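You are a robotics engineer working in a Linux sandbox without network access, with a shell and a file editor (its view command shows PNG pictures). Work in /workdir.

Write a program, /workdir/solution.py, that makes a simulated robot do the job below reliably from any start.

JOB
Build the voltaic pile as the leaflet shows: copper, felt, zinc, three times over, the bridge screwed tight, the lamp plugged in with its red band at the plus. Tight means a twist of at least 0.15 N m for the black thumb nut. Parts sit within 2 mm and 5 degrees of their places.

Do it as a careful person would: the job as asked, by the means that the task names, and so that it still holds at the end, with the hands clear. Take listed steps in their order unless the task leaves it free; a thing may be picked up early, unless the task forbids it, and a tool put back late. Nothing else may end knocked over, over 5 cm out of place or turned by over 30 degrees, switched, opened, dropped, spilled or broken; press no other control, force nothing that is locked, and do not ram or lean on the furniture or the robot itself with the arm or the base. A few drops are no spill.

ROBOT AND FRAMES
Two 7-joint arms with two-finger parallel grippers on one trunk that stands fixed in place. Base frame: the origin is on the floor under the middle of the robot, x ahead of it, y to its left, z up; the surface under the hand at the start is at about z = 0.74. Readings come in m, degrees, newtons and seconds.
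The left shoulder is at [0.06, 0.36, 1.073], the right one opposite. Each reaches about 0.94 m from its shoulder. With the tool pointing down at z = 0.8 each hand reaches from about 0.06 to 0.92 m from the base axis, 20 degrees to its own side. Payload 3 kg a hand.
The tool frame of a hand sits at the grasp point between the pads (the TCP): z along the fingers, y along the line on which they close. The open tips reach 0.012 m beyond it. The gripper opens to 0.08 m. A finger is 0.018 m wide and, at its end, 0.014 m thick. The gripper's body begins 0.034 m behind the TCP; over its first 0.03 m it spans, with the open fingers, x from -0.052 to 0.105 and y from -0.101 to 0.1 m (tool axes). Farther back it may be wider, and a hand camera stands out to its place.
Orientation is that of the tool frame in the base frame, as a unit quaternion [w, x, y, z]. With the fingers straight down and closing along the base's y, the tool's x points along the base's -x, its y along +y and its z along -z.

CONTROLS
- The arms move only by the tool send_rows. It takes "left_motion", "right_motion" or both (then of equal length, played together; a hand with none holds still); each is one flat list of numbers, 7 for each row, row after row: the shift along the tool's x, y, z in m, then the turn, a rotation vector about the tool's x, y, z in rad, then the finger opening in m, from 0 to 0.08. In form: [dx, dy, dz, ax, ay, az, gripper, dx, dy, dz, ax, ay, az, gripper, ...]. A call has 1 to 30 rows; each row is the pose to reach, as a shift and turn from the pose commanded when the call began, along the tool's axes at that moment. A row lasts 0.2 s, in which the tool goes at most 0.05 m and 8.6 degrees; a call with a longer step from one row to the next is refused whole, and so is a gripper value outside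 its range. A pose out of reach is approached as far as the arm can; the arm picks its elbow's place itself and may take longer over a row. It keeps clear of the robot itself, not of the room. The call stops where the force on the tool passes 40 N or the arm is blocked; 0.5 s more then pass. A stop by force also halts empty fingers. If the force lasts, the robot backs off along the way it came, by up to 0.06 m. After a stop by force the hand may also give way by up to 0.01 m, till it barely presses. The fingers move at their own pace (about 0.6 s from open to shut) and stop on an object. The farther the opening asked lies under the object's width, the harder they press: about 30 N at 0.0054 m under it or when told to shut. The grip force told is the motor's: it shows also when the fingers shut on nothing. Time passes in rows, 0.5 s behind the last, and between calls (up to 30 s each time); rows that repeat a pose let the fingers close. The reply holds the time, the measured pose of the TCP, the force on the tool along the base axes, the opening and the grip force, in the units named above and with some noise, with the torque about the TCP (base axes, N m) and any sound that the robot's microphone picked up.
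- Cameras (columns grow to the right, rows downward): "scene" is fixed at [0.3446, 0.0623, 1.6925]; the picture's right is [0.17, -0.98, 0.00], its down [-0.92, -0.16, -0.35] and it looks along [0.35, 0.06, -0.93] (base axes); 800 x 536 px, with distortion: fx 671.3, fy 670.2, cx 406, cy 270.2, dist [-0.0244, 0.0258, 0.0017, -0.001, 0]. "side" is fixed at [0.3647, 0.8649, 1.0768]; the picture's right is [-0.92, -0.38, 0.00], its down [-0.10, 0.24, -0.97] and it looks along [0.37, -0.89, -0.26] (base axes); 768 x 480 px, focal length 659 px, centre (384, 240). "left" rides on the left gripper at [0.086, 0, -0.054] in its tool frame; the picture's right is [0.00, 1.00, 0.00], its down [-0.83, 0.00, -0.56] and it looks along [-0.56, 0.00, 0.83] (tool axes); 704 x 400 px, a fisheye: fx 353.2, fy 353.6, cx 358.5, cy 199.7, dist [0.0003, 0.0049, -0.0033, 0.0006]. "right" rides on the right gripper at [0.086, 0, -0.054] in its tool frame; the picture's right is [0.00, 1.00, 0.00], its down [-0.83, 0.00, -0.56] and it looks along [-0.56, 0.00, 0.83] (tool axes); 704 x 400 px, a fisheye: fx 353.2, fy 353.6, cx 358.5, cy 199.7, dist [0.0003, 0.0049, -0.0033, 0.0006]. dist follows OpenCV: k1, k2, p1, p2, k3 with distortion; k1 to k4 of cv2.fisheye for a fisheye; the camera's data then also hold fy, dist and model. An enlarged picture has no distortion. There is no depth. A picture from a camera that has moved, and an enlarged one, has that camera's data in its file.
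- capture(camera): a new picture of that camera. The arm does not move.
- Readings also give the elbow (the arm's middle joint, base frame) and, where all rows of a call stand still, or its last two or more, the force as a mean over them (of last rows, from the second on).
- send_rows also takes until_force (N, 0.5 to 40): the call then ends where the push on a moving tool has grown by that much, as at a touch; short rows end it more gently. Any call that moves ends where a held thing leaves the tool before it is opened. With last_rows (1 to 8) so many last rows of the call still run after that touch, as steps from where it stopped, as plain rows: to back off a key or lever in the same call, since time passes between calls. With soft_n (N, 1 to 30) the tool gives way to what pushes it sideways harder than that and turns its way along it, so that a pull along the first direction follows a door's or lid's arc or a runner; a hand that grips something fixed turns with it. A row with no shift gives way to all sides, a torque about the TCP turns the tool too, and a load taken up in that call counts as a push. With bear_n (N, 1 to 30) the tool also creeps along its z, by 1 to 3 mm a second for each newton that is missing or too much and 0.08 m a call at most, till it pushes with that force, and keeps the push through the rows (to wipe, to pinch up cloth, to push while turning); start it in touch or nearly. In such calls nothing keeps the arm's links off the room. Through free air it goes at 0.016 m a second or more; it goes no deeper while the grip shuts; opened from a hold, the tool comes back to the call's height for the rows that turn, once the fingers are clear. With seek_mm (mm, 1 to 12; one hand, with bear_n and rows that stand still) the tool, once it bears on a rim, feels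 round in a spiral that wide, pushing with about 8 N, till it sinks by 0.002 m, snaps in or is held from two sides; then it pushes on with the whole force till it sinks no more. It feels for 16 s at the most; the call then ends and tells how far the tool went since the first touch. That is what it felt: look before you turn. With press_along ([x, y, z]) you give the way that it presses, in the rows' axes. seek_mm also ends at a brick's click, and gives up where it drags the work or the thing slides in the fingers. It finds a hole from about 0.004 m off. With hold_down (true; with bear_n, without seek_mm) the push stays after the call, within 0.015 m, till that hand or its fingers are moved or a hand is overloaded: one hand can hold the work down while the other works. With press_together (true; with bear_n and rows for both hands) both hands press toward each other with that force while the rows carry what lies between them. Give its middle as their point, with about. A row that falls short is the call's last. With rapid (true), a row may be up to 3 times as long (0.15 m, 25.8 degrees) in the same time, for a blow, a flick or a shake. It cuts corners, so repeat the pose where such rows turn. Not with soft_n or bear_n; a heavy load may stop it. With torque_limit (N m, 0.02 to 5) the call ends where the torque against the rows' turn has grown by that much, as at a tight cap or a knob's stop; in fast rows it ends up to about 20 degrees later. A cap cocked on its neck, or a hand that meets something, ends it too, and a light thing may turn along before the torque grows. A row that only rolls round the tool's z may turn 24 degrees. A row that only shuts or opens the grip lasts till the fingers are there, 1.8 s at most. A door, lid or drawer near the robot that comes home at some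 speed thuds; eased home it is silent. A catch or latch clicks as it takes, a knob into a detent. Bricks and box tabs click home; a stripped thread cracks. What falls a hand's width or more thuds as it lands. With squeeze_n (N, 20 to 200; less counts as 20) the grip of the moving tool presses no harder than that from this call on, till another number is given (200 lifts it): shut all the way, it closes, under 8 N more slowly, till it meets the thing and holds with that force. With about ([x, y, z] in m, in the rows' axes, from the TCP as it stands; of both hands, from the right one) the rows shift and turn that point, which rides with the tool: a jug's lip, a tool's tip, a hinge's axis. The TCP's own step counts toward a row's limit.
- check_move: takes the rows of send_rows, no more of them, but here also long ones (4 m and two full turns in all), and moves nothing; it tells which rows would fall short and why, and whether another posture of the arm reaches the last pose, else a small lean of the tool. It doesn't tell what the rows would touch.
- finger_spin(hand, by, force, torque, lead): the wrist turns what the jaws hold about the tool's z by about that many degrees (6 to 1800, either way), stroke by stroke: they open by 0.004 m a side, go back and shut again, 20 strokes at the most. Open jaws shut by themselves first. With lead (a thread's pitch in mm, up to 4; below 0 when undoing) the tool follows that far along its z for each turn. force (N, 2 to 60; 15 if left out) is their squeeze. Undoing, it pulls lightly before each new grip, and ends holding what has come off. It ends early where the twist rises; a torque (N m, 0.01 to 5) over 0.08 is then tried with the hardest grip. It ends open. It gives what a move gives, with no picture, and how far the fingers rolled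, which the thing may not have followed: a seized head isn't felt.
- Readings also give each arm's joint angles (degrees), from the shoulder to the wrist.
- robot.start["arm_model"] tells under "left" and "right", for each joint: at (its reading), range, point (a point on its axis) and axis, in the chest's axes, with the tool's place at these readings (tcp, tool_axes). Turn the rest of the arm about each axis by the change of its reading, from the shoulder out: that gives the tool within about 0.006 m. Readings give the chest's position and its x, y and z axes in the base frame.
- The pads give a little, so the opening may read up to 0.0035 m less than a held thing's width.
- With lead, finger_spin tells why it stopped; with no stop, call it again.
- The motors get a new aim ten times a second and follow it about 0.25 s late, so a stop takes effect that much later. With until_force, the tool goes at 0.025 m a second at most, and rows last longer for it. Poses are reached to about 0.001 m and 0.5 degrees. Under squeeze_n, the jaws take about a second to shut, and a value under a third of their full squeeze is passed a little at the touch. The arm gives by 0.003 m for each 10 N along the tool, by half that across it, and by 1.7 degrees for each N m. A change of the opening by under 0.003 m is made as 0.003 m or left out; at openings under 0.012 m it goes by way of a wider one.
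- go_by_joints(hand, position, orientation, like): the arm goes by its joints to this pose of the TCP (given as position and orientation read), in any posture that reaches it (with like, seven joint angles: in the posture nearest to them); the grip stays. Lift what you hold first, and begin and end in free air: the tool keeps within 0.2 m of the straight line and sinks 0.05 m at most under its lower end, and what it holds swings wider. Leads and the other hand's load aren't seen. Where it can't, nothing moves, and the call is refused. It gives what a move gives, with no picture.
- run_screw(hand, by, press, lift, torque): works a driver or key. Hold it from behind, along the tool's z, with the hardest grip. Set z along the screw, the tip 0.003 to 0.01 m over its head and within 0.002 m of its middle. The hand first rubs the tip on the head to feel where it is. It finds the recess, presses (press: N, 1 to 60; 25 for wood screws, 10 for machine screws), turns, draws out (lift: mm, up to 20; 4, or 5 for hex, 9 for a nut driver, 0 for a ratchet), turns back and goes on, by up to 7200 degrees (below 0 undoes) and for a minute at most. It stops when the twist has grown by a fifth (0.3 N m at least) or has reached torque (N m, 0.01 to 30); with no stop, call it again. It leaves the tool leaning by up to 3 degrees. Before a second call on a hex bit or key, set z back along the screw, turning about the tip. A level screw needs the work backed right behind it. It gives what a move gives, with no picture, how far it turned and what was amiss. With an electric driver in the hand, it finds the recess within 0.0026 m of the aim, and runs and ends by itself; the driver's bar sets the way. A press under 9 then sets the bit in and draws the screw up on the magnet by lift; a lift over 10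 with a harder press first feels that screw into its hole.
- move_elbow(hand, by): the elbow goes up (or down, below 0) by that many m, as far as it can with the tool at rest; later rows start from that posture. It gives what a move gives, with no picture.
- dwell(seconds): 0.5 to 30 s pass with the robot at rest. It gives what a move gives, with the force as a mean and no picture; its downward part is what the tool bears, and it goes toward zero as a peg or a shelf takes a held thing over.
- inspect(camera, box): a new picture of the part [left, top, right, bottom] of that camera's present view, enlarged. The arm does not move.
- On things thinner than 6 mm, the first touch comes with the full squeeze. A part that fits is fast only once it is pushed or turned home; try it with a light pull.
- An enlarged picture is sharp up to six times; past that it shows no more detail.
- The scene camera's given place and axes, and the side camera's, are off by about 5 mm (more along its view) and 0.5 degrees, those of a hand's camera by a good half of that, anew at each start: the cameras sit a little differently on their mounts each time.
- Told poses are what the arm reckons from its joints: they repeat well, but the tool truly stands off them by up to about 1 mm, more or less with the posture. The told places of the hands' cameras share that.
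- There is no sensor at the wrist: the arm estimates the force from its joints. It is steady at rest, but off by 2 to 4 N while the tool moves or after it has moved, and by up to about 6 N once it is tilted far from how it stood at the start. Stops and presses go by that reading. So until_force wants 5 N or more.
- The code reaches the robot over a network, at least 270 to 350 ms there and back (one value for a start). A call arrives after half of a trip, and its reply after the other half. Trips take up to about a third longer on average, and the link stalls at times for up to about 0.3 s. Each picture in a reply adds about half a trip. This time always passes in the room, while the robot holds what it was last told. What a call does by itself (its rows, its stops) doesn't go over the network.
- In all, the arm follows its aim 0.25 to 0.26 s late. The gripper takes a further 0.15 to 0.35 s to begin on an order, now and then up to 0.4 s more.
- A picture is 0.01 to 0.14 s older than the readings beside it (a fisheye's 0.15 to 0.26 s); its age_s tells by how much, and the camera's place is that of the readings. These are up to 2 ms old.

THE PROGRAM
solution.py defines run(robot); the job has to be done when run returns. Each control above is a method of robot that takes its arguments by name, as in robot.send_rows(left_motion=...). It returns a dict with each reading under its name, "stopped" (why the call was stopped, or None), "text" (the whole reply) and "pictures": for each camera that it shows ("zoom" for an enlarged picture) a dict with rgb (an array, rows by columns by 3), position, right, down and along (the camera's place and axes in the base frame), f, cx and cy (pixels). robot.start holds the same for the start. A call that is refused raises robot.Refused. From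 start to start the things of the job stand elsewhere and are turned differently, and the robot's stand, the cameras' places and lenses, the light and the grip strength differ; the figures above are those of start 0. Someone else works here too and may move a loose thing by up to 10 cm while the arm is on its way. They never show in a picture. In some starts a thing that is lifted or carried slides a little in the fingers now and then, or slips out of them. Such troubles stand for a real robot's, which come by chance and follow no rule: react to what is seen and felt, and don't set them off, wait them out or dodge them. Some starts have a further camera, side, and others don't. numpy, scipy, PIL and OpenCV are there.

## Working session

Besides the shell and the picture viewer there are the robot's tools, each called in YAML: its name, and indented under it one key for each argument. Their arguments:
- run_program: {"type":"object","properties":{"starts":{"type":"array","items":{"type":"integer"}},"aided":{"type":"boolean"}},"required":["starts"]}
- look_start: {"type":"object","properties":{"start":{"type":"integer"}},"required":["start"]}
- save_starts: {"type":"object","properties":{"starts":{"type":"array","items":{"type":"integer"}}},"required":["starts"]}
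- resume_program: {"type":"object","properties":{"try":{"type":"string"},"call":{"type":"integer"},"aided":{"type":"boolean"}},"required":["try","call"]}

Start 0 reads:
clock: 0.0
left_position: [0.5841, 0.3581, 1.0841]
left_orientation: [0.0, -0.001, 1.0, 0.0]
left_ft_force: [0.0, 0.0, 0.0]
left_ft_torque: [0.0, 0.0, 0.0]
left_opening: 0.08
left_grasp_force: 0.0
left_joint angles: [0.5, -4.6, -0.2, 121.9, 0.0, 62.7, 0.3]
left_elbow: [0.1171, 0.36, 1.3949]
right_position: [0.6515, -0.1497, 1.0854]
right_orientation: [0.0, -0.001, 1.0, 0.0]
right_ft_force: [0.0, 0.0, 0.0]
right_ft_torque: [0.0, 0.0, 0.0]
right_opening: 0.08
right_grasp_force: 0.1
right_joint angles: [16.0, 13.3, 4.0, 99.0, -1.0, 67.7, 20.2]
right_elbow: [0.2051, -0.3119, 1.362]
chest position: [0.0001, 0.0001, 1.0729]
chest axes: [[1.0, 0.0004, 0.0], [-0.0004, 1.0, 0.0], [0.0, 0.0, 1.0]]
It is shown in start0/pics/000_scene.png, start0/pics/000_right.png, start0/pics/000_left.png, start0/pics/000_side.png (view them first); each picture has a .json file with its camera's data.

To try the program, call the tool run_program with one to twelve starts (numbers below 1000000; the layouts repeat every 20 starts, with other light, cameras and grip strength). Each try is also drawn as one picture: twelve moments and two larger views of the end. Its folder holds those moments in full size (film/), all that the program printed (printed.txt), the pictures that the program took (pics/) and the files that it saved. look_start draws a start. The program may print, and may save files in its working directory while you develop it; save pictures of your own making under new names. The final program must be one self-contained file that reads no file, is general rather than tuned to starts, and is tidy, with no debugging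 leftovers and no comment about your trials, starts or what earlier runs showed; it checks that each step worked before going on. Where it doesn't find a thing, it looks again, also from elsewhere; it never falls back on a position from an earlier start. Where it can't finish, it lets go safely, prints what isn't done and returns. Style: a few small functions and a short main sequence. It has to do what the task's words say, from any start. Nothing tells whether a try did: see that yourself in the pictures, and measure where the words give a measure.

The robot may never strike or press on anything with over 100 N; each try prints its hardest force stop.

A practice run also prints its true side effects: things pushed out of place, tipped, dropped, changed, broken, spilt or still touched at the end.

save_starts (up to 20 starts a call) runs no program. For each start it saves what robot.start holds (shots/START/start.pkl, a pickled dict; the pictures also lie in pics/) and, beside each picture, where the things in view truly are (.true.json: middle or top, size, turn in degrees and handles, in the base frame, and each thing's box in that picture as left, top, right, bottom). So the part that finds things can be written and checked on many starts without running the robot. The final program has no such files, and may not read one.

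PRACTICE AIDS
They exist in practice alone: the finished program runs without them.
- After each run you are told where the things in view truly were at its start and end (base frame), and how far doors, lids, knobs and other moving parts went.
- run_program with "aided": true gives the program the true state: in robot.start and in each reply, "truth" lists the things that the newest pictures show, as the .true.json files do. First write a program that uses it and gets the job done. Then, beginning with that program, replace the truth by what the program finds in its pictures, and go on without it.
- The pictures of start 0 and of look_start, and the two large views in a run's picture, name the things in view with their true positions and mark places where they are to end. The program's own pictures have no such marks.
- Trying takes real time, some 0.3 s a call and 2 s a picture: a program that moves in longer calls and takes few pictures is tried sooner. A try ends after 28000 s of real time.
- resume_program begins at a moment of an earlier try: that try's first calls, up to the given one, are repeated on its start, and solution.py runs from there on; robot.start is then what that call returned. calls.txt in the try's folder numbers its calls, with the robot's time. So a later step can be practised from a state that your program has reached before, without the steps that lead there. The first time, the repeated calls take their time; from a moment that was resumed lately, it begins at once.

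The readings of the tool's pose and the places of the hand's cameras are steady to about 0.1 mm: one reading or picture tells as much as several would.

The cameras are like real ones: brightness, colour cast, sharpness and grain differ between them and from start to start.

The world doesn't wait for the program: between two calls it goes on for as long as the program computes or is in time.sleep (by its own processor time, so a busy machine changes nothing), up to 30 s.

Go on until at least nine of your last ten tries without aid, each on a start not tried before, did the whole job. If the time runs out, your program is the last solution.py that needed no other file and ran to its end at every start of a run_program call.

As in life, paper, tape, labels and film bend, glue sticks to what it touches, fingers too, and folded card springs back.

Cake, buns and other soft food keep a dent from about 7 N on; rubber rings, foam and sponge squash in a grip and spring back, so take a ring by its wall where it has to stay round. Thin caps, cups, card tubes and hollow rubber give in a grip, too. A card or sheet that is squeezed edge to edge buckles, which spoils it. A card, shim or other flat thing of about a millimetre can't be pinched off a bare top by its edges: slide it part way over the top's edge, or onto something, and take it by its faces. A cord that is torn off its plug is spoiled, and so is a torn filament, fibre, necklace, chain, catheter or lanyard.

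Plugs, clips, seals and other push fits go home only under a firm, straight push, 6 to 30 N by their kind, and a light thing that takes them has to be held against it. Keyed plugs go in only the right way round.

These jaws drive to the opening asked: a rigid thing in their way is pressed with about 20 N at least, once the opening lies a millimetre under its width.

```bash
cd /workdir; ls -laR . | head -60; cat start0/pics/*.json; nproc; free -g; python3 -V
```

```text
.:
total 16
drwxr-xr-x  4 agent agent 4096 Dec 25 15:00 .
drwxr-xr-x 22 root  root  4096 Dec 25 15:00 ..
drwxr-xr-x  2 agent agent 4096 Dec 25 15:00 pics
drwxr-xr-x  3 agent agent 4096 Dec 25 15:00 start0

./pics:
total 8
drwxr-xr-x 2 agent agent 4096 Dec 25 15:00 .
drwxr-xr-x 4 agent agent 4096 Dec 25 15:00 ..

./start0:
total 12
drwxr-xr-x 3 agent agent 4096 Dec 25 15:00 .
drwxr-xr-x 4 agent agent 4096 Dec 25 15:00 ..
drwxr-xr-x 2 agent agent 4096 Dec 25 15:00 pics

./start0/pics:
total 2052
drwxr-xr-x 2 agent agent   4096 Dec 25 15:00 .
drwxr-xr-x 3 agent agent   4096 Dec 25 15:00 ..
-rw-r--r-- 1 agent agent    273 Jan  1  1970 000_left.json
-rw-r--r-- 1 agent agent 343774 Jan  1  1970 000_left.png
-rw-r--r-- 1 agent agent    274 Jan  1  1970 000_right.json
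-rw-r--r-- 1 agent agent 424602 Jan  1  1970 000_right.png
-rw-r--r-- 1 agent agent    274 Jan  1  1970 000_scene.json
-rw-r--r-- 1 agent agent 702599 Jan  1  1970 000_scene.png
-rw-r--r-- 1 agent agent    199 Jan  1  1970 000_side.json
-rw-r--r-- 1 agent agent 600374 Jan  1  1970 000_side.png
{"position": [0.4974, 0.3582, 1.1386], "right": [-0.0006, 1.0, -0.0005], "down": [0.8282, 0.0008, 0.5603], "along": [0.5604, -0.0001, -0.8282], "f": 353.2, "cx": 358.5, "cy": 199.7, "fy": 353.6, "dist": [0.0003, 0.0049, -0.0033, 0.0006], "model": "fisheye", "age_s": 0.246}{"position": [0.5656, -0.1493, 1.1388], "right": [-0.0003, 1.0, -0.0009], "down": [0.8278, 0.0007, 0.5611], "along": [0.5611, -0.0006, -0.8278], "f": 353.2, "cx": 358.5, "cy": 199.7, "fy": 353.6, "dist": [0.0003, 0.0049, -0.0033, 0.0006], "model": "fisheye", "age_s": 0.206}{"position": [0.3446, 0.0623, 1.6925], "right": [0.1747, -0.9846, 0.0], "down": [-0.9205, -0.1633, -0.355], "along": [0.3496, 0.062, -0.9349], "f": 671.3, "cx": 406.0, "cy": 270.2, "fy": 670.2, "dist": [-0.0244, 0.0258, 0.0017, -0.001, 0], "model": "radial", "age_s": 0.075}{"position": [0.3647, 0.8649, 1.0768], "right": [-0.9243, -0.3817, 0.0], "down": [-0.0988, 0.2392, -0.9659], "along": [0.3687, -0.8928, -0.2588], "f": 659.4, "cx": 384.0, "cy": 240.0, "age_s": 0.108}2
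               total        used        free      shared  buff/cache   available
Mem:               3           0           3           0           0           3
Swap:              0           0           0
Python 3.13.15
```

View /workdir/start0/pics/000_scene.png

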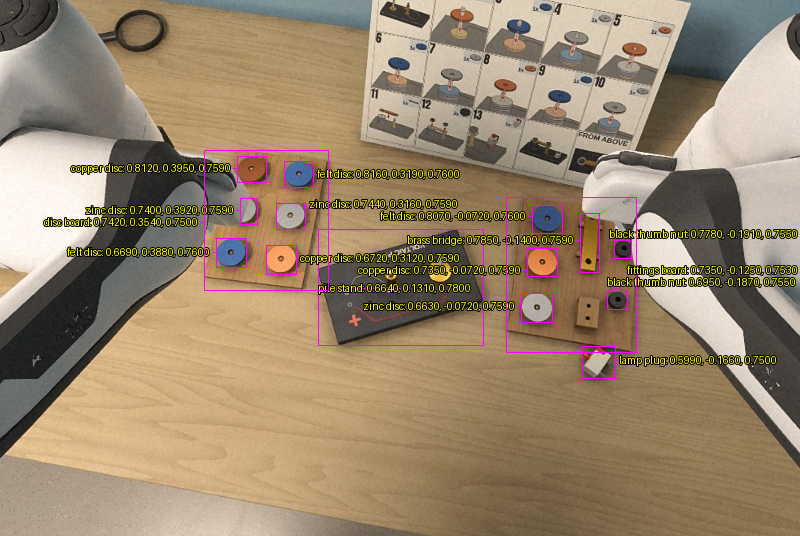

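View /workdir/start0/pics/000_right.png

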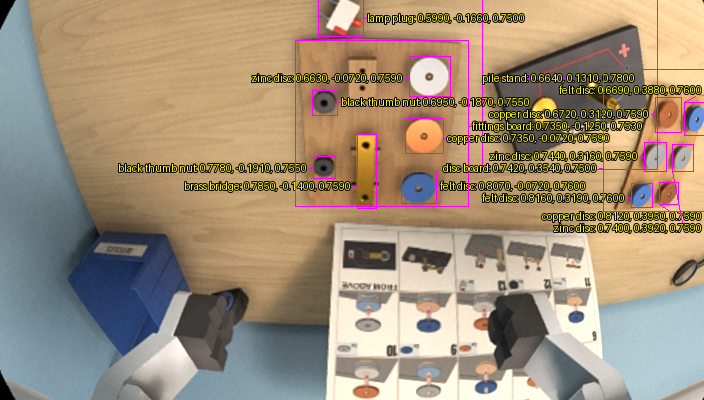

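View /workdir/start0/pics/000_left.png

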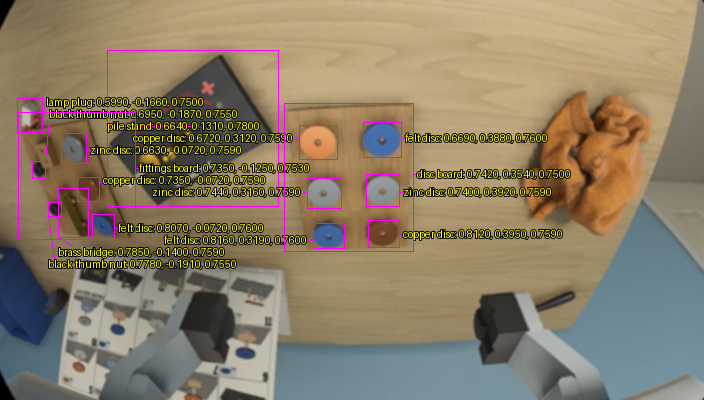

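View /workdir/start0/pics/000_side.png

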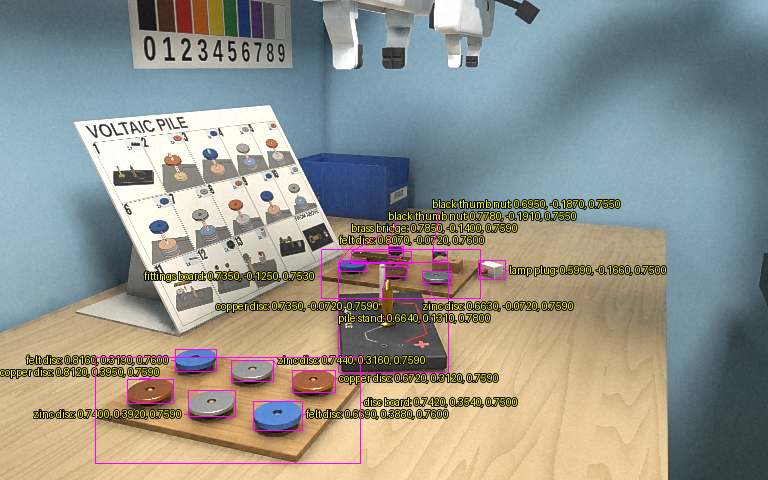

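save_starts:
  starts: [0,1,2,3,4,5,6,7,8,9,10,11,12,13,14,15,16,17,18,19]

```text
shots/0: start.pkl, pics/000_scene.true.json, pics/000_right.true.json, pics/000_left.true.json, pics/000_side.true.json
shots/1: start.pkl, pics/000_scene.true.json, pics/000_right.true.json, pics/000_left.true.json, pics/000_side.true.json
shots/2: start.pkl, pics/000_scene.true.json, pics/000_right.true.json, pics/000_left.true.json, pics/000_side.true.json
shots/3: start.pkl, pics/000_scene.true.json, pics/000_right.true.json, pics/000_left.true.json, pics/000_side.true.json
shots/4: start.pkl, pics/000_scene.true.json, pics/000_right.true.json, pics/000_left.true.json, pics/000_side.true.json
shots/5: start.pkl, pics/000_scene.true.json, pics/000_right.true.json, pics/000_left.true.json, pics/000_side.true.json
shots/6: start.pkl, pics/000_scene.true.json, pics/000_right.true.json, pics/000_left.true.json, pics/000_side.true.json
shots/7: start.pkl, pics/000_scene.true.json, pics/000_right.true.json, pics/000_left.true.json, pics/000_side.true.json
shots/8: start.pkl, pics/000_scene.true.json, pics/000_right.true.json, pics/000_left.true.json, pics/000_side.true.json
shots/9: start.pkl, pics/000_scene.true.json, pics/000_right.true.json, pics/000_left.true.json, pics/000_side.true.json
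shots/10: start.pkl, pics/000_scene.true.json, pics/000_right.true.json, pics/000_left.true.json, pics/000_side.true.json
shots/11: start.pkl, pics/000_scene.true.json, pics/000_right.true.json, pics/000_left.true.json, pics/000_side.true.json
shots/12: start.pkl, pics/000_scene.true.json, pics/000_right.true.json, pics/000_left.true.json, pics/000_side.true.json
shots/13: start.pkl, pics/000_scene.true.json, pics/000_right.true.json, pics/000_left.true.json, pics/000_side.true.json
shots/14: start.pkl, pics/000_scene.true.json, pics/000_right.true.json, pics/000_left.true.json, pics/000_side.true.json
shots/15: start.pkl, pics/000_scene.true.json, pics/000_right.true.json, pics/000_left.true.json, pics/000_side.true.json
shots/16: start.pkl, pics/000_scene.true.json, pics/000_right.true.json, pics/000_left.true.json, pics/000_side.true.json
shots/17: start.pkl, pics/000_scene.true.json, pics/000_right.true.json, pics/000_left.true.json, pics/000_side.true.json
shots/18: start.pkl, pics/000_scene.true.json, pics/000_right.true.json, pics/000_left.true.json, pics/000_side.true.json
shots/19: start.pkl, pics/000_scene.true.json, pics/000_right.true.json, pics/000_left.true.json, pics/000_side.true.json
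```

```bash
cd /workdir; ls shots/0 shots/0/pics; cat shots/0/pics/000_scene.true.json; echo; python3 -c "
import pickle
s=pickle.load(open('shots/0/start.pkl','rb'))
for k,v in s.items():
    if k=='pictures':
        for c,p in v.items(): print(c,{a:(b if a!='rgb' else b.shape) for a,b in p.items()})
    else: print(k,repr(v))
"; pip list 2>/dev/null
```

```text
shots/0:
pics
start.pkl

shots/0/pics:
000_left.json
000_left.png
000_left.true.json
000_right.json
000_right.png
000_right.true.json
000_scene.json
000_scene.png
000_scene.true.json
000_side.json
000_side.png
000_side.true.json
{"time_s": 0.0, "things": [{"name": "pile stand", "centre": [0.664, 0.131, 0.78], "size": [0.22, 0.12, 0.079], "yaw": 117.0, "tilt": 0, "foot_top_z": [0.74, 0.819], "box": [318, 229, 483, 345]}, {"name": "copper disc", "centre": [0.812, 0.395, 0.759], "size": [0.043, 0.043, 0.004], "yaw": -87.0, "tilt": 0, "foot_top_z": [0.757, 0.761], "box": [237, 156, 266, 182]}, {"name": "felt disc", "centre": [0.669, 0.388, 0.76], "size": [0.043, 0.043, 0.006], "yaw": -87.0, "tilt": 0, "foot_top_z": [0.757, 0.763], "box": [216, 238, 246, 267]}, {"name": "zinc disc", "centre": [0.663, -0.072, 0.759], "size": [0.043, 0.043, 0.004], "yaw": -90.0, "tilt": 0, "foot_top_z": [0.757, 0.761], "box": [521, 293, 552, 322]}, {"name": "copper disc", "centre": [0.672, 0.312, 0.759], "size": [0.043, 0.043, 0.004], "yaw": -87.0, "tilt": 0, "foot_top_z": [0.757, 0.761], "box": [266, 245, 296, 274]}, {"name": "felt disc", "centre": [0.807, -0.072, 0.76], "size": [0.043, 0.043, 0.006], "yaw": -90.0, "tilt": 0, "foot_top_z": [0.757, 0.763], "box": [532, 205, 562, 233]}, {"name": "zinc disc", "centre": [0.744, 0.316, 0.759], "size": [0.043, 0.043, 0.004], "yaw": -87.0, "tilt": 0, "foot_top_z": [0.757, 0.761], "box": [276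, 203, 305, 229]}, {"name": "copper disc", "centre": [0.735, -0.072, 0.759], "size": [0.043, 0.043, 0.004], "yaw": -90.0, "tilt": 0, "foot_top_z": [0.757, 0.761], "box": [527, 248, 557, 276]}, {"name": "felt disc", "centre": [0.816, 0.319, 0.76], "size": [0.043, 0.043, 0.006], "yaw": -87.0, "tilt": 0, "foot_top_z": [0.757, 0.763], "box": [284, 161, 313, 187]}, {"name": "zinc disc", "centre": [0.74, 0.392, 0.759], "size": [0.043, 0.043, 0.004], "yaw": -87.0, "tilt": 0, "foot_top_z": [0.757, 0.761], "box": [240, 198, 257, 224]}, {"name": "brass bridge", "centre": [0.785, -0.14, 0.759], "size": [0.102, 0.022, 0.004], "yaw": 0.0, "tilt": 0, "foot_top_z": [0.757, 0.761], "box": [580, 213, 599, 272]}, {"name": "black thumb nut", "centre": [0.778, -0.191, 0.755], "size": [0.025, 0.025, 0.014], "yaw": 160.0, "tilt": 0, "foot_top_z": [0.748, 0.762], "box": [614, 240, 631, 258]}, {"name": "black thumb nut", "centre": [0.695, -0.187, 0.755], "size": [0.025, 0.025, 0.014], "yaw": -34.0, "tilt": 0, "foot_top_z": [0.748, 0.762], "box": [607, 291, 627, 309]}, {"name": "lamp plug", "centre": [0.599, -0.166, 0.75], "size": [0.021, 0.036, 0.047], "yaw": 176.0, "tilt": 90, "foot_top_z": [0.74, 0.761], "box": [582, 346, 615, 378]}, {"name": "fittings board", "centre": [0.735, -0.125, 0.753], "size": [0.18, 0.22, 0.026], "yaw": -90.0, "tilt": 0, "foot_top_z": [0.74, 0.766], "box": [506, 197, 636, 352]}, {"name": "disc board", "centre": [0.742, 0.354, 0.75], "size": [0.15, 0.22, 0.02], "yaw": -87.0, "tilt": 0, "foot_top_z": [0.74, 0.76], "box": [204, 150, 328, 290]}]}
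stopped None
text 'clock: 0.0\nleft_position: [0.5841, 0.3581, 1.0841]\nleft_orientation: [0.0, -0.001, 1.0, 0.0]\nleft_ft_force: [0.0, 0.0, 0.0]\nleft_ft_torque: [0.0, 0.0, 0.0]\nleft_opening: 0.08\nleft_grasp_force: 0.0\nleft_joint angles: [0.5, -4.6, -0.2, 121.9, 0.0, 62.7, 0.3]\nleft_elbow: [0.1171, 0.36, 1.3949]\nright_position: [0.6515, -0.1497, 1.0854]\nright_orientation: [0.0, -0.001, 1.0, 0.0]\nright_ft_force: [0.0, 0.0, 0.0]\nright_ft_torque: [0.0, 0.0, 0.0]\nright_opening: 0.08\nright_grasp_force: 0.1\nright_joint angles: [16.0, 13.3, 4.0, 99.0, -1.0, 67.7, 20.2]\nright_elbow: [0.2051, -0.3119, 1.362]\nchest position: [0.0001, 0.0001, 1.0729]\nchest axes: [[1.0, 0.0004, 0.0], [-0.0004, 1.0, 0.0], [0.0, 0.0, 1.0]]'
clock 0.0
left_position [0.5841, 0.3581, 1.0841]
left_orientation [0.0, -0.001, 1.0, 0.0]
left_ft_force [0.0, 0.0, 0.0]
left_ft_torque [0.0, 0.0, 0.0]
left_opening 0.08
left_grasp_force 0.0
left_joint angles [0.5, -4.6, -0.2, 121.9, 0.0, 62.7, 0.3]
left_elbow [0.1171, 0.36, 1.3949]
right_position [0.6515, -0.1497, 1.0854]
right_orientation [0.0, -0.001, 1.0, 0.0]
right_ft_force [0.0, 0.0, 0.0]
right_ft_torque [0.0, 0.0, 0.0]
right_opening 0.08
right_grasp_force 0.1
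right_joint angles [16.0, 13.3, 4.0, 99.0, -1.0, 67.7, 20.2]
right_elbow [0.2051, -0.3119, 1.362]
chest position [0.0001, 0.0001, 1.0729]
chest axes [[1.0, 0.0004, 0.0], [-0.0004, 1.0, 0.0], [0.0, 0.0, 1.0]]
scene {'position': array([0.3446, 0.0623, 1.6925]), 'right': array([ 0.1747, -0.9846,  0.    ]), 'down': array([-0.9205, -0.1633, -0.355 ]), 'along': array([ 0.3496,  0.062 , -0.9349]), 'f': 671.3, 'cx': 406.0, 'cy': 270.2, 'fy': 670.2, 'dist': array([-0.0244,  0.0258,  0.0017, -0.001 ,  0.    ]), 'model': 'radial', 'age_s': 0.075, 'rgb': (536, 800, 3)}
right {'position': array([ 0.5656, -0.1493,  1.1388]), 'right': array([-3.e-04,  1.e+00, -9.e-04]), 'down': array([8.278e-01, 7.000e-04, 5.611e-01]), 'along': array([ 5.611e-01, -6.000e-04, -8.278e-01]), 'f': 353.2, 'cx': 358.5, 'cy': 199.7, 'fy': 353.6, 'dist': array([ 0.0003,  0.0049, -0.0033,  0.0006]), 'model': 'fisheye', 'age_s': 0.206, 'rgb': (400, 704, 3)}
left {'position': array([0.4974, 0.3582, 1.1386]), 'right': array([-6.e-04,  1.e+00, -5.e-04]), 'down': array([8.282e-01, 8.000e-04, 5.603e-01]), 'along': array([ 5.604e-01, -1.000e-04, -8.282e-01]), 'f': 353.2, 'cx': 358.5, 'cy': 199.7, 'fy': 353.6, 'dist': array([ 0.0003,  0.0049, -0.0033,  0.0006]), 'model': 'fisheye', 'age_s': 0.246, 'rgb': (400, 704, 3)}
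side {'position': array([0.3647, 0.8649, 1.0768]), 'right': array([-0.9243, -0.3817,  0.    ]), 'down': array([-0.0988,  0.2392, -0.9659]), 'along': array([ 0.3687, -0.8928, -0.2588]), 'f': 659.4, 'cx': 384.0, 'cy': 240.0, 'age_s': 0.108, 'rgb': (480, 768, 3)}
arm_model {'left': {'at': [0.46, -4.56, -0.24, 121.92, 0.0, 62.66, 0.26], 'range': [[-164.0, 164.0], [-99.0, 99.0], [-164.0, 164.0], [6.0, 174.0], [-164.0, 164.0], [-33.0, 179.0], [-209.0, 119.0]], 'point': [[0.06, 0.36, 0.0], [0.06, 0.36, 0.0], [0.0349, 0.3602, 0.315], [0.1171, 0.3599, 0.3216], [0.4961, 0.3584, 0.2184], [0.4961, 0.3584, 0.2184], [0.584, 0.358, 0.1114]], 'axis': [[0.0, 0.0, -1.0], [0.008, 1.0, 0.0], [0.0796, -0.0006, -0.9968], [0.0038, 1.0, -0.0003], [-0.8882, 0.0035, 0.4595], [0.0038, 1.0, -0.0003], [0.0003, 0.0003, 1.0]], 'slides': [False, False, False, False, False, False, False], 'tcp': [0.584, 0.358, 0.0114], 'tool_axes': [[-1.0, -0.0006, 0.0003], [-0.0006, 1.0, -0.0003], [-0.0003, -0.0003, -1.0]]}, 'right': {'at': [15.96, 13.28, 3.97, 99.04, -1.03, 67.72, 20.18], 'range': [[-164.0, 164.0], [-99.0, 99.0], [-164.0, 164.0], [6.0, 174.0], [-164.0, 164.0], [-33.0, 179.0], [-209.0, 119.0]], 'point': [[0.06, -0.36, 0.0], [0.06, -0.36, 0.0], [0.1298, -0.34, 0.3075], [0.2052, -0.3125, 0.2886], [0.5686, -0.1804, 0.2193], [0.5686, -0.1804, 0.2193], [0.6512, -0.15, 0.1123]], 'axis': [[0.0, 0.0, 1.0], [-0.275, 0.9614, 0.0], [0.2209, 0.0632, 0.9732], [-0.3391, 0.9406, 0.0159], [0.8684, 0.3195, -0.3792], [-0.3455, 0.9384, -0.0007], [0.0002, -0.0007, -1.0]], 'slides': [False, False, False, False, False, False, False], 'tcp': [0.6512, -0.1501, 0.0123], 'tool_axes': [[-1.0, -0.0006, -0.0002], [-0.0006, 1.0, -0.0007], [0.0002, -0.0007, -1.0]]}}
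```

```bash
cd /workdir; mkdir -p v; python3 -c "
import pickle,numpy as np,cv2
for g in range(5):
    ims=[pickle.load(open(f'shots/{i}/start.pkl','rb'))['pictures']['scene']['rgb'] for i in range(4*g,4*g+4)]
    print([i.shape for i in ims])
    ims=[cv2.resize(i,(800,536)) for i in ims]
    cv2.imwrite(f'v/sc{g}.png',np.vstack([np.hstack(ims[:2]),np.hstack(ims[2:])])[...,::-1])
"
```

```text
[(536, 800, 3), (536, 800, 3), (536, 800, 3), (536, 800, 3)]
[(536, 800, 3), (536, 800, 3), (536, 800, 3), (536, 800, 3)]
[(536, 800, 3), (536, 800, 3), (536, 800, 3), (536, 800, 3)]
[(536, 800, 3), (536, 800, 3), (536, 800, 3), (536, 800, 3)]
[(536, 800, 3), (536, 800, 3), (536, 800, 3), (536, 800, 3)]
```

View /workdir/v/sc0.png

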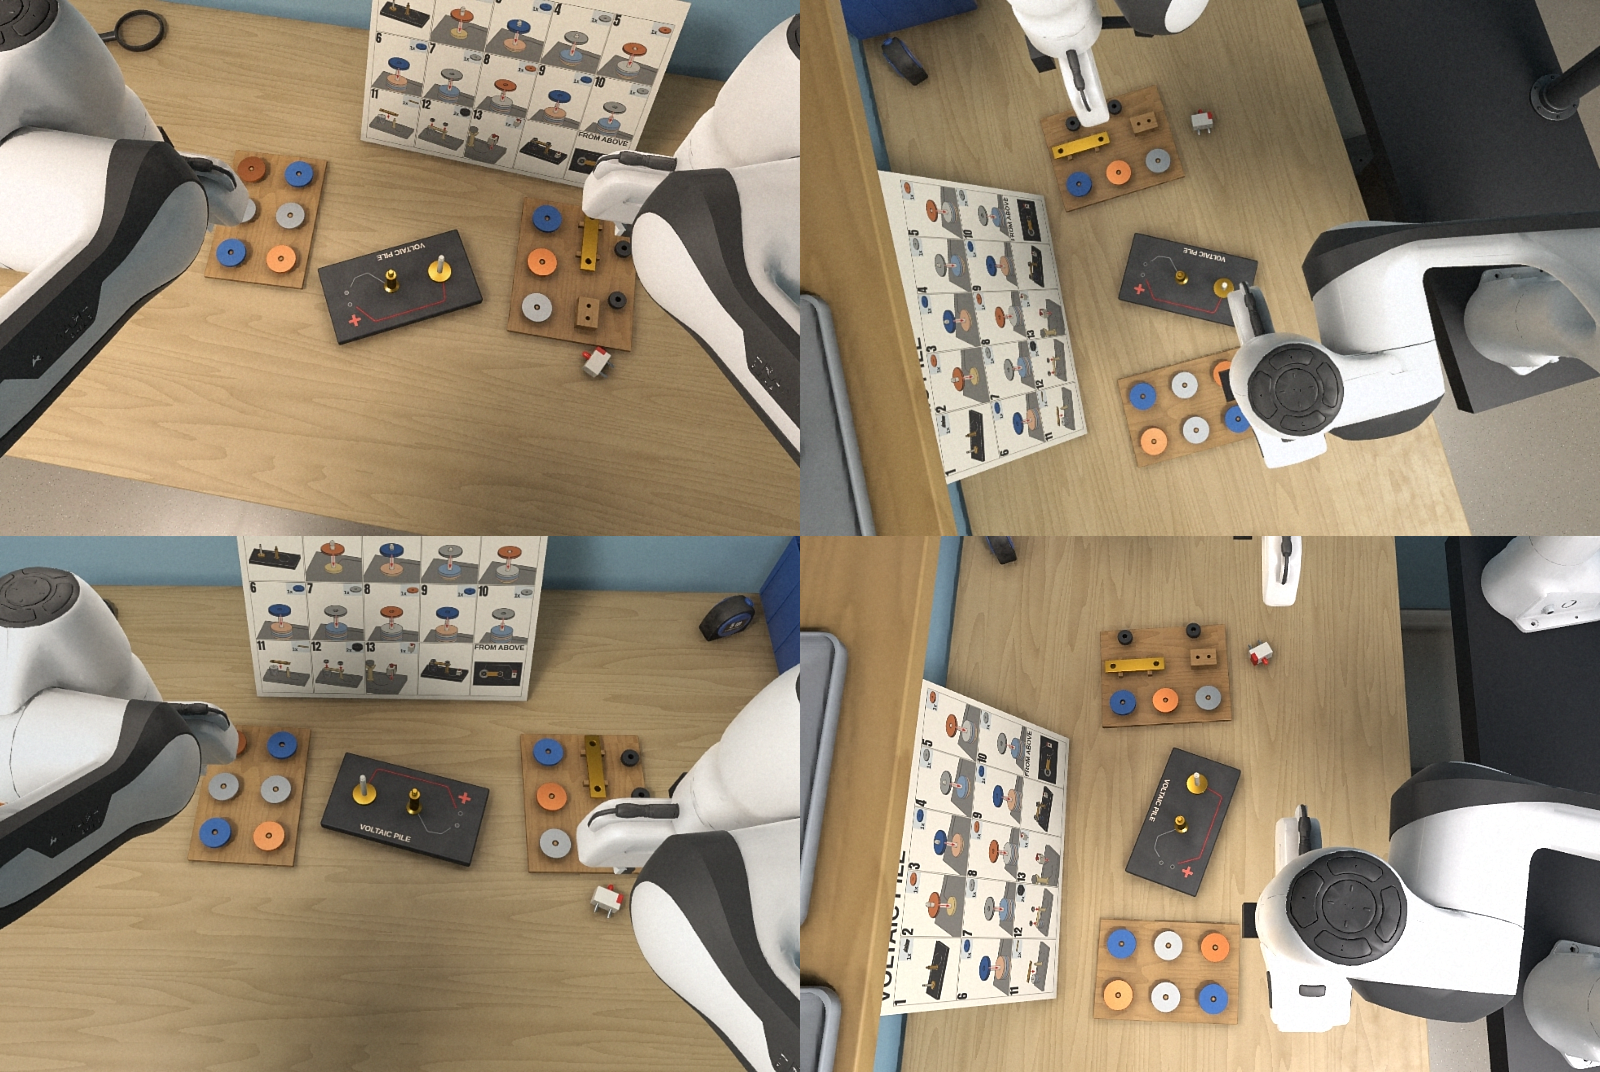

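View /workdir/v/sc1.png

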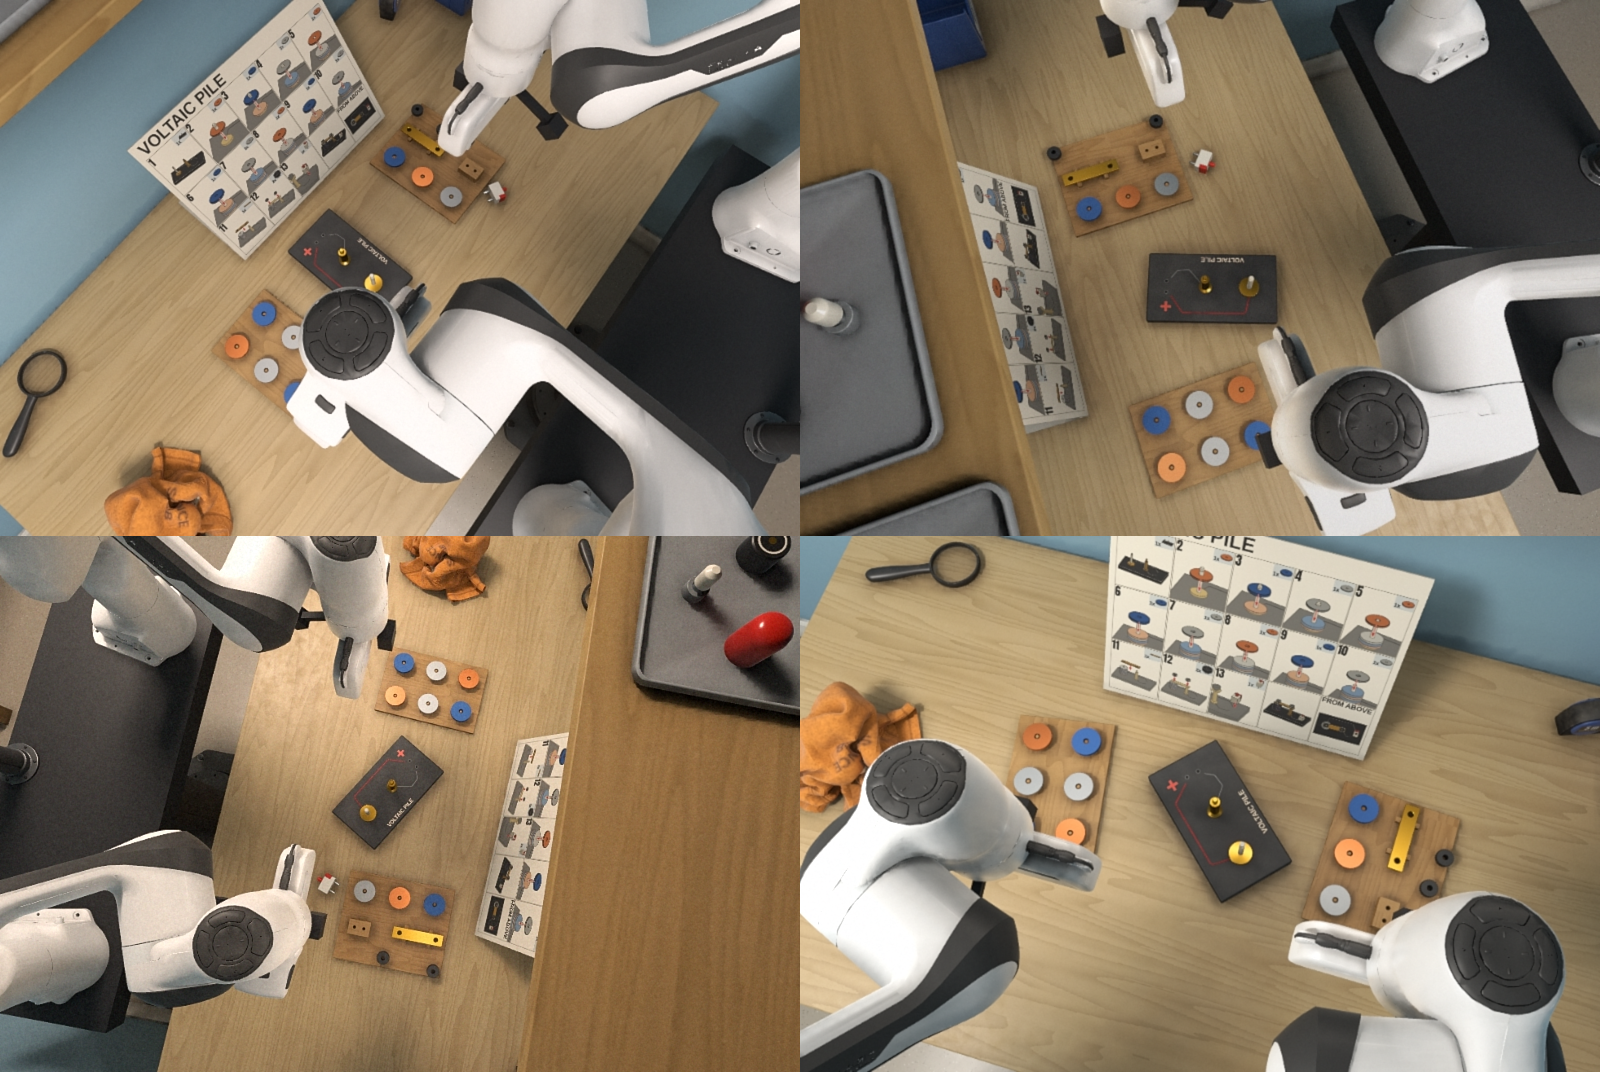

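```bash
cd /workdir; python3 -c "
import pickle,json,glob
for i in range(20):
    s=pickle.load(open(f'shots/{i}/start.pkl','rb'))
    T={}
    for f in glob.glob(f'shots/{i}/pics/*.true.json'):
        for t in json.load(open(f))['things']:
            T[(t['name'],tuple(t['centre']))]=t
    print(i,s['left_position'],s['right_position'],len(T), s['chest position'])
    o=''
    for k,t in sorted(T.items()):
        if 'disc' in t['name'] and 'board' not in t['name']: continue
        o+=' | %s %s %d'%(t['name'].replace('black thumb ','').replace('pile ','').replace('brass ','')[:6],','.join('%.3f'%c for c in t['centre']),t['yaw'])+(' t%d'%t['tilt'] if t['tilt'] else '')
    print('   ',o)
"; python3 -c "import scipy,cv2,numpy;print(scipy.__version__,cv2.__version__,numpy.__version__)"; python3 -c "import matplotlib"; python3 -c "import torch"; python3 -c "import sklearn"; which gcc g++
```

```text
0 [0.5841, 0.3581, 1.0841] [0.6515, -0.1497, 1.0854] 16 [0.0001, 0.0001, 1.0729]
     | nut 0.695,-0.187,0.755 -34 | nut 0.778,-0.191,0.755 160 | bridge 0.785,-0.140,0.759 0 | disc b 0.742,0.354,0.750 -87 | fittin 0.735,-0.125,0.753 -90 | lamp p 0.599,-0.166,0.750 176 t90 | stand 0.664,0.131,0.780 117
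1 [0.5109, 0.3039, 1.0225] [0.6237, -0.1438, 1.0158] 16 [-0.0, 0.0, 1.073]
     | nut 0.611,-0.195,0.755 13 | nut 0.690,-0.185,0.755 144 | bridge 0.686,-0.142,0.759 1 | disc b 0.623,0.348,0.750 -91 | fittin 0.635,-0.128,0.753 -89 | lamp p 0.467,-0.128,0.750 -96 t90 | stand 0.568,0.141,0.780 -29
2 [0.6158, 0.2653, 0.9898] [0.4792, -0.258, 1.0788] 16 [-0.0001, -0.0001, 1.0731]
1.16.1 4.12.0 2.3.5Traceback (most recent call last):
  File "<string>", line 13, in <module>
    o+=' | %s %s %d'%(t['name'].replace('black thumb ','').replace('pile ','').replace('brass ','')[:6],','.join('%.3f'%c for c in t['centre']),t['yaw'])+(' t%d'%t['tilt'] if t['tilt'] else '')
                                                                                                                                                ~^^^^^^^
KeyError: 'yaw'
Traceback (most recent call last):
  File "<string>", line 1, in <module>
    import matplotlib
ModuleNotFoundError: No module named 'matplotlib'
Traceback (most recent call last):
  File "<string>", line 1, in <module>
    import torch
ModuleNotFoundError: No module named 'torch'
Traceback (most recent call last):
  File "<string>", line 1, in <module>
    import sklearn
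ModuleNotFoundError: No module named 'sklearn'
which: no gcc in (/usr/local/sbin:/usr/local/bin:/usr/sbin:/usr/bin:/sbin:/bin)
which: no g++ in (/usr/local/sbin:/usr/local/bin:/usr/sbin:/usr/bin:/sbin:/bin)
```

```bash
cd /workdir; python3 -c "
import pickle,json,glob
for i in range(20):
    s=pickle.load(open(f'shots/{i}/start.pkl','rb'))
    T={}
    for f in glob.glob(f'shots/{i}/pics/*.true.json'):
        for t in json.load(open(f))['things']:
            T[(t['name'],tuple(t['centre']))]=t
    print(i,s['left_position'],s['right_position'],len(T), s['left_orientation'],s['right_orientation'])
    o=''
    for k,t in sorted(T.items()):
        if 'disc' in t['name'] and 'board' not in t['name']: continue
        o+=' | %s %s %s'%(t['name'].replace('black thumb ','').replace('pile ','').replace('brass ','')[:4],','.join('%.3f'%c for c in t['centre']),t.get('yaw'))+(' t%d'%t['tilt'] if t.get('tilt') else '')
    print('   ',o)
"
```

```text
0 [0.5841, 0.3581, 1.0841] [0.6515, -0.1497, 1.0854] 16 [0.0, -0.001, 1.0, 0.0] [0.0, -0.001, 1.0, 0.0]
     | nut 0.695,-0.187,0.755 -34.0 | nut 0.778,-0.191,0.755 160.0 | brid 0.785,-0.140,0.759 0.0 | disc 0.742,0.354,0.750 -87.0 | fitt 0.735,-0.125,0.753 -90.0 | lamp 0.599,-0.166,0.750 176.0 t90 | stan 0.664,0.131,0.780 117.0
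1 [0.5109, 0.3039, 1.0225] [0.6237, -0.1438, 1.0158] 16 [0.0, 0.0, 1.0, 0.0] [0.0, 0.0, 1.0, -0.001]
     | nut 0.611,-0.195,0.755 13.0 | nut 0.690,-0.185,0.755 144.0 | brid 0.686,-0.142,0.759 1.0 | disc 0.623,0.348,0.750 -91.0 | fitt 0.635,-0.128,0.753 -89.0 | lamp 0.467,-0.128,0.750 -96.0 t90 | stan 0.568,0.141,0.780 -29.0
2 [0.6158, 0.2653, 0.9898] [0.4792, -0.258, 1.0788] 16 [0.0, 0.0, 1.0, 0.0] [0.0, 0.0, 1.0, 0.0]
     | nut 0.688,-0.352,0.755 -152.0 | nut 0.750,-0.344,0.755 -90.0 | brid 0.735,-0.290,0.759 0.0 | disc 0.693,0.214,0.750 -93.0 | lamp 0.535,-0.289,0.750 -23.0 t90 | oran 0.639,0.547,0.771 None | stan 0.668,-0.012,0.780 -105.0
3 [0.5307, 0.2583, 1.0715] [0.54, -0.1962, 1.0583] 16 [0.0, -0.001, 1.0, 0.0] [0.0, 0.0, 1.0, 0.0]
     | nut 0.649,-0.254,0.755 70.0 | nut 0.767,-0.239,0.755 -86.0 | brid 0.748,-0.186,0.759 4.0 | disc 0.679,0.320,0.750 -92.0 | fitt 0.697,-0.175,0.753 -86.0 | lamp 0.532,-0.215,0.750 119.0 t90 | stan 0.658,0.083,0.780 71.0
4 [0.4393, 0.3513, 1.0687] [0.5328, -0.0304, 1.068] 16 [-0.002, 0.0, 1.0, 0.0] [0.0, 0.0, 1.0, 0.0]
     | nut 0.664,-0.138,0.755 33.0 | nut 0.734,-0.143,0.755 130.0 | brid 0.681,-0.094,0.759 0.0 | disc 0.626,0.418,0.750 -90.0 | fitt 0.632,-0.078,0.753 -90.0 | lamp 0.495,-0.091,0.750 -119.0 t90 | stan 0.633,0.207,0.780 -3.0
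5 [0.5955, 0.2491, 1.0676] [0.6069, -0.2495, 1.0799] 16 [0.0, 0.0, 1.0, 0.0] [0.0, 0.0, 1.0, 0.0]
     | nut 0.591,-0.351,0.755 -30.0 | nut 0.787,-0.350,0.755 -112.0 | brid 0.735,-0.290,0.759 0.0 | disc 0.685,0.200,0.750 -90.0 | fitt 0.685,-0.275,0.753 -90.0 | lamp 0.535,-0.247,0.750 141.0 t90 | stan 0.600,-0.015,0.780 -20.0
6 [0.5492, 0.2705, 1.0156] [0.5347, -0.1622, 1.0132] 16 [0.0, 0.0, 1.0, 0.0] [0.0, 0.001, 1.0, 0.0]
     | nut 0.675,-0.244,0.755 -90.0 | nut 0.778,-0.251,0.755 92.0 | brid 0.735,-0.190,0.759 0.0 | disc 0.668,0.329,0.750 -93.0 | fitt 0.685,-0.175,0.753 -90.0 | lamp 0.535,-0.122,0.750 163.0 t90 | stan 0.620,0.088,0.780 59.0
7 [0.5772, 0.1564, 0.9938] [0.5603, -0.2477, 1.0566] 16 [0.0, -0.001, 1.0, 0.0] [0.0, -0.001, 1.0, 0.0]
     | nut 0.728,-0.349,0.755 -94.0 | nut 0.778,-0.362,0.755 174.0 | brid 0.792,-0.299,0.759 -4.0 | disc 0.729,0.221,0.750 -81.0 | fitt 0.743,-0.281,0.753 -94.0 | lamp 0.606,-0.344,0.751 180.0 t89 | stan 0.746,-0.031,0.780 46.0
8 [0.5245, 0.384, 1.0362] [0.5105, -0.087, 1.0531] 16 [0.001, -0.001, 1.0, 0.0] [0.0, 0.0, 1.0, 0.0]
     | nut 0.625,-0.194,0.755 -90.0 | nut 0.683,-0.190,0.755 -122.0 | brid 0.685,-0.140,0.759 0.0 | disc 0.624,0.351,0.750 -78.0 | fitt 0.635,-0.125,0.753 -90.0 | lamp 0.497,-0.091,0.750 -159.0 t90 | stan 0.643,0.107,0.780 -16.0
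9 [0.294, 0.7089, 0.9907] [0.6613, -0.1431, 1.0642] 15 [0.001, -0.001, 1.0, 0.0] [0.0, 0.0, 1.0, 0.0]
     | nut 0.707,-0.111,0.755 12.0 | nut 0.807,-0.129,0.755 16.0 | brid 0.785,-0.090,0.759 0.0 | fitt 0.735,-0.075,0.753 -90.0 | lamp 0.581,-0.066,0.750 -168.0 t90 | stan 0.738,0.151,0.780 144.0
10 [0.5128, 0.3509, 0.9996] [0.5231, -0.09, 1.0524] 16 [0.0, 0.0, 1.0, 0.0] [0.0, 0.001, 1.0, 0.001]
     | nut 0.772,-0.151,0.755 29.0 | nut 0.831,-0.139,0.755 109.0 | brid 0.785,-0.090,0.759 0.0 | disc 0.737,0.412,0.750 -96.0 | fitt 0.735,-0.075,0.753 -90.0 | lamp 0.612,-0.097,0.755 180.0 t93 | stan 0.688,0.154,0.780 138.0
11 [0.5799, 0.253, 1.0294] [0.6255, -0.2017, 1.0054] 16 [0.0, -0.001, 1.0, 0.0] [0.0, 0.0, 1.0, 0.0]
     | nut 0.625,-0.294,0.755 -90.0 | nut 0.700,-0.294,0.755 -90.0 | brid 0.685,-0.240,0.759 0.0 | disc 0.638,0.269,0.750 -91.0 | fitt 0.635,-0.225,0.753 -90.0 | lamp 0.488,-0.224,0.750 20.0 t90 | stan 0.647,-0.002,0.780 -169.0
12 [0.5971, 0.2796, 1.0587] [0.4915, -0.2109, 1.0081] 16 [0.0, -0.001, 1.0, 0.0] [0.0, 0.0, 1.0, 0.0]
     | nut 0.756,-0.295,0.755 116.0 | nut 0.832,-0.290,0.755 -121.0 | brid 0.785,-0.240,0.759 0.0 | disc 0.733,0.246,0.750 -82.0 | fitt 0.735,-0.225,0.753 -90.0 | lamp 0.642,-0.205,0.758 58.0 t90 | stan 0.648,0.018,0.780 -164.0
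13 [0.4811, 0.2856, 0.9923] [0.5043, -0.1987, 1.0908] 16 [-0.001, -0.001, 1.0, 0.0] [0.0, -0.001, 1.0, 0.001]
     | nut 0.689,-0.290,0.755 -88.0 | nut 0.764,-0.288,0.755 -88.0 | brid 0.747,-0.235,0.759 2.0 | disc 0.680,0.271,0.750 -83.0 | fitt 0.697,-0.221,0.753 -88.0 | lamp 0.540,-0.282,0.750 -86.0 t90 | stan 0.594,0.029,0.780 -156.0
14 [0.5874, 0.2904, 0.9931] [0.5819, -0.1172, 1.0512] 16 [0.0, 0.0, 1.0, 0.0] [0.0, 0.0, 1.0, 0.0]
     | nut 0.625,-0.244,0.755 -90.0 | nut 0.700,-0.244,0.755 -90.0 | brid 0.685,-0.190,0.759 0.0 | disc 0.642,0.318,0.750 -91.0 | fitt 0.635,-0.175,0.753 -90.0 | lamp 0.474,-0.210,0.750 39.0 t90 | stan 0.606,0.146,0.780 -179.0
15 [0.6404, 0.2647, 1.0665] [0.5419, -0.1612, 1.0323] 16 [0.0, -0.001, 1.0, 0.0] [0.0, 0.0, 1.0, 0.0]
     | nut 0.688,-0.293,0.755 -87.0 | nut 0.783,-0.297,0.755 83.0 | brid 0.746,-0.236,0.759 3.0 | disc 0.676,0.260,0.750 -90.0 | fitt 0.695,-0.223,0.753 -87.0 | lamp 0.520,-0.151,0.750 146.0 t90 | stan 0.626,0.027,0.780 -172.0
16 [0.5852, 0.2729, 1.0535] [0.6412, -0.204, 0.9983] 16 [0.0, 0.0, 1.0, 0.0] [0.0, 0.0, 1.0, 0.0]
     | nut 0.604,-0.203,0.755 -45.0 | nut 0.610,-0.252,0.755 47.0 | brid 0.685,-0.190,0.759 0.0 | disc 0.640,0.306,0.750 -87.0 | fitt 0.635,-0.175,0.753 -90.0 | lamp 0.504,-0.221,0.754 149.0 t68 | stan 0.567,0.051,0.780 -169.0
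17 [0.5485, 0.3582, 1.0619] [0.6638, -0.1966, 0.9972] 16 [0.0, 0.0, 1.0, 0.0] [0.0, 0.0, 1.0, 0.0]
     | nut 0.635,-0.248,0.755 -91.0 | nut 0.693,-0.243,0.755 46.0 | brid 0.696,-0.195,0.759 -1.0 | disc 0.645,0.300,0.750 -92.0 | fitt 0.647,-0.180,0.753 -91.0 | lamp 0.520,-0.238,0.755 179.0 t86 | stan 0.552,0.097,0.780 161.0
18 [0.5253, 0.28, 1.0262] [0.5019, -0.2414, 1.0622] 16 [0.0, 0.001, 1.0, 0.001] [0.0, 0.0, 1.0, 0.0]
     | nut 0.684,-0.295,0.755 -85.0 | nut 0.728,-0.300,0.755 -165.0 | brid 0.739,-0.237,0.759 5.0 | disc 0.675,0.252,0.750 -88.0 | fitt 0.688,-0.226,0.753 -85.0 | lamp 0.534,-0.213,0.750 91.0 t90 | stan 0.649,-0.012,0.780 6.0
19 [0.6125, 0.2999, 1.0774] [0.5336, -0.1288, 1.0383] 16 [0.0, 0.001, 1.0, 0.0] [0.0, 0.001, 1.0, 0.0]
     | nut 0.616,-0.246,0.755 -86.0 | nut 0.667,-0.250,0.755 79.0 | brid 0.671,-0.188,0.759 4.0 | disc 0.638,0.332,0.750 -97.0 | fitt 0.620,-0.176,0.753 -86.0 | lamp 0.504,-0.221,0.756 -176.0 t74 | stan 0.640,0.113,0.780 5.0
```

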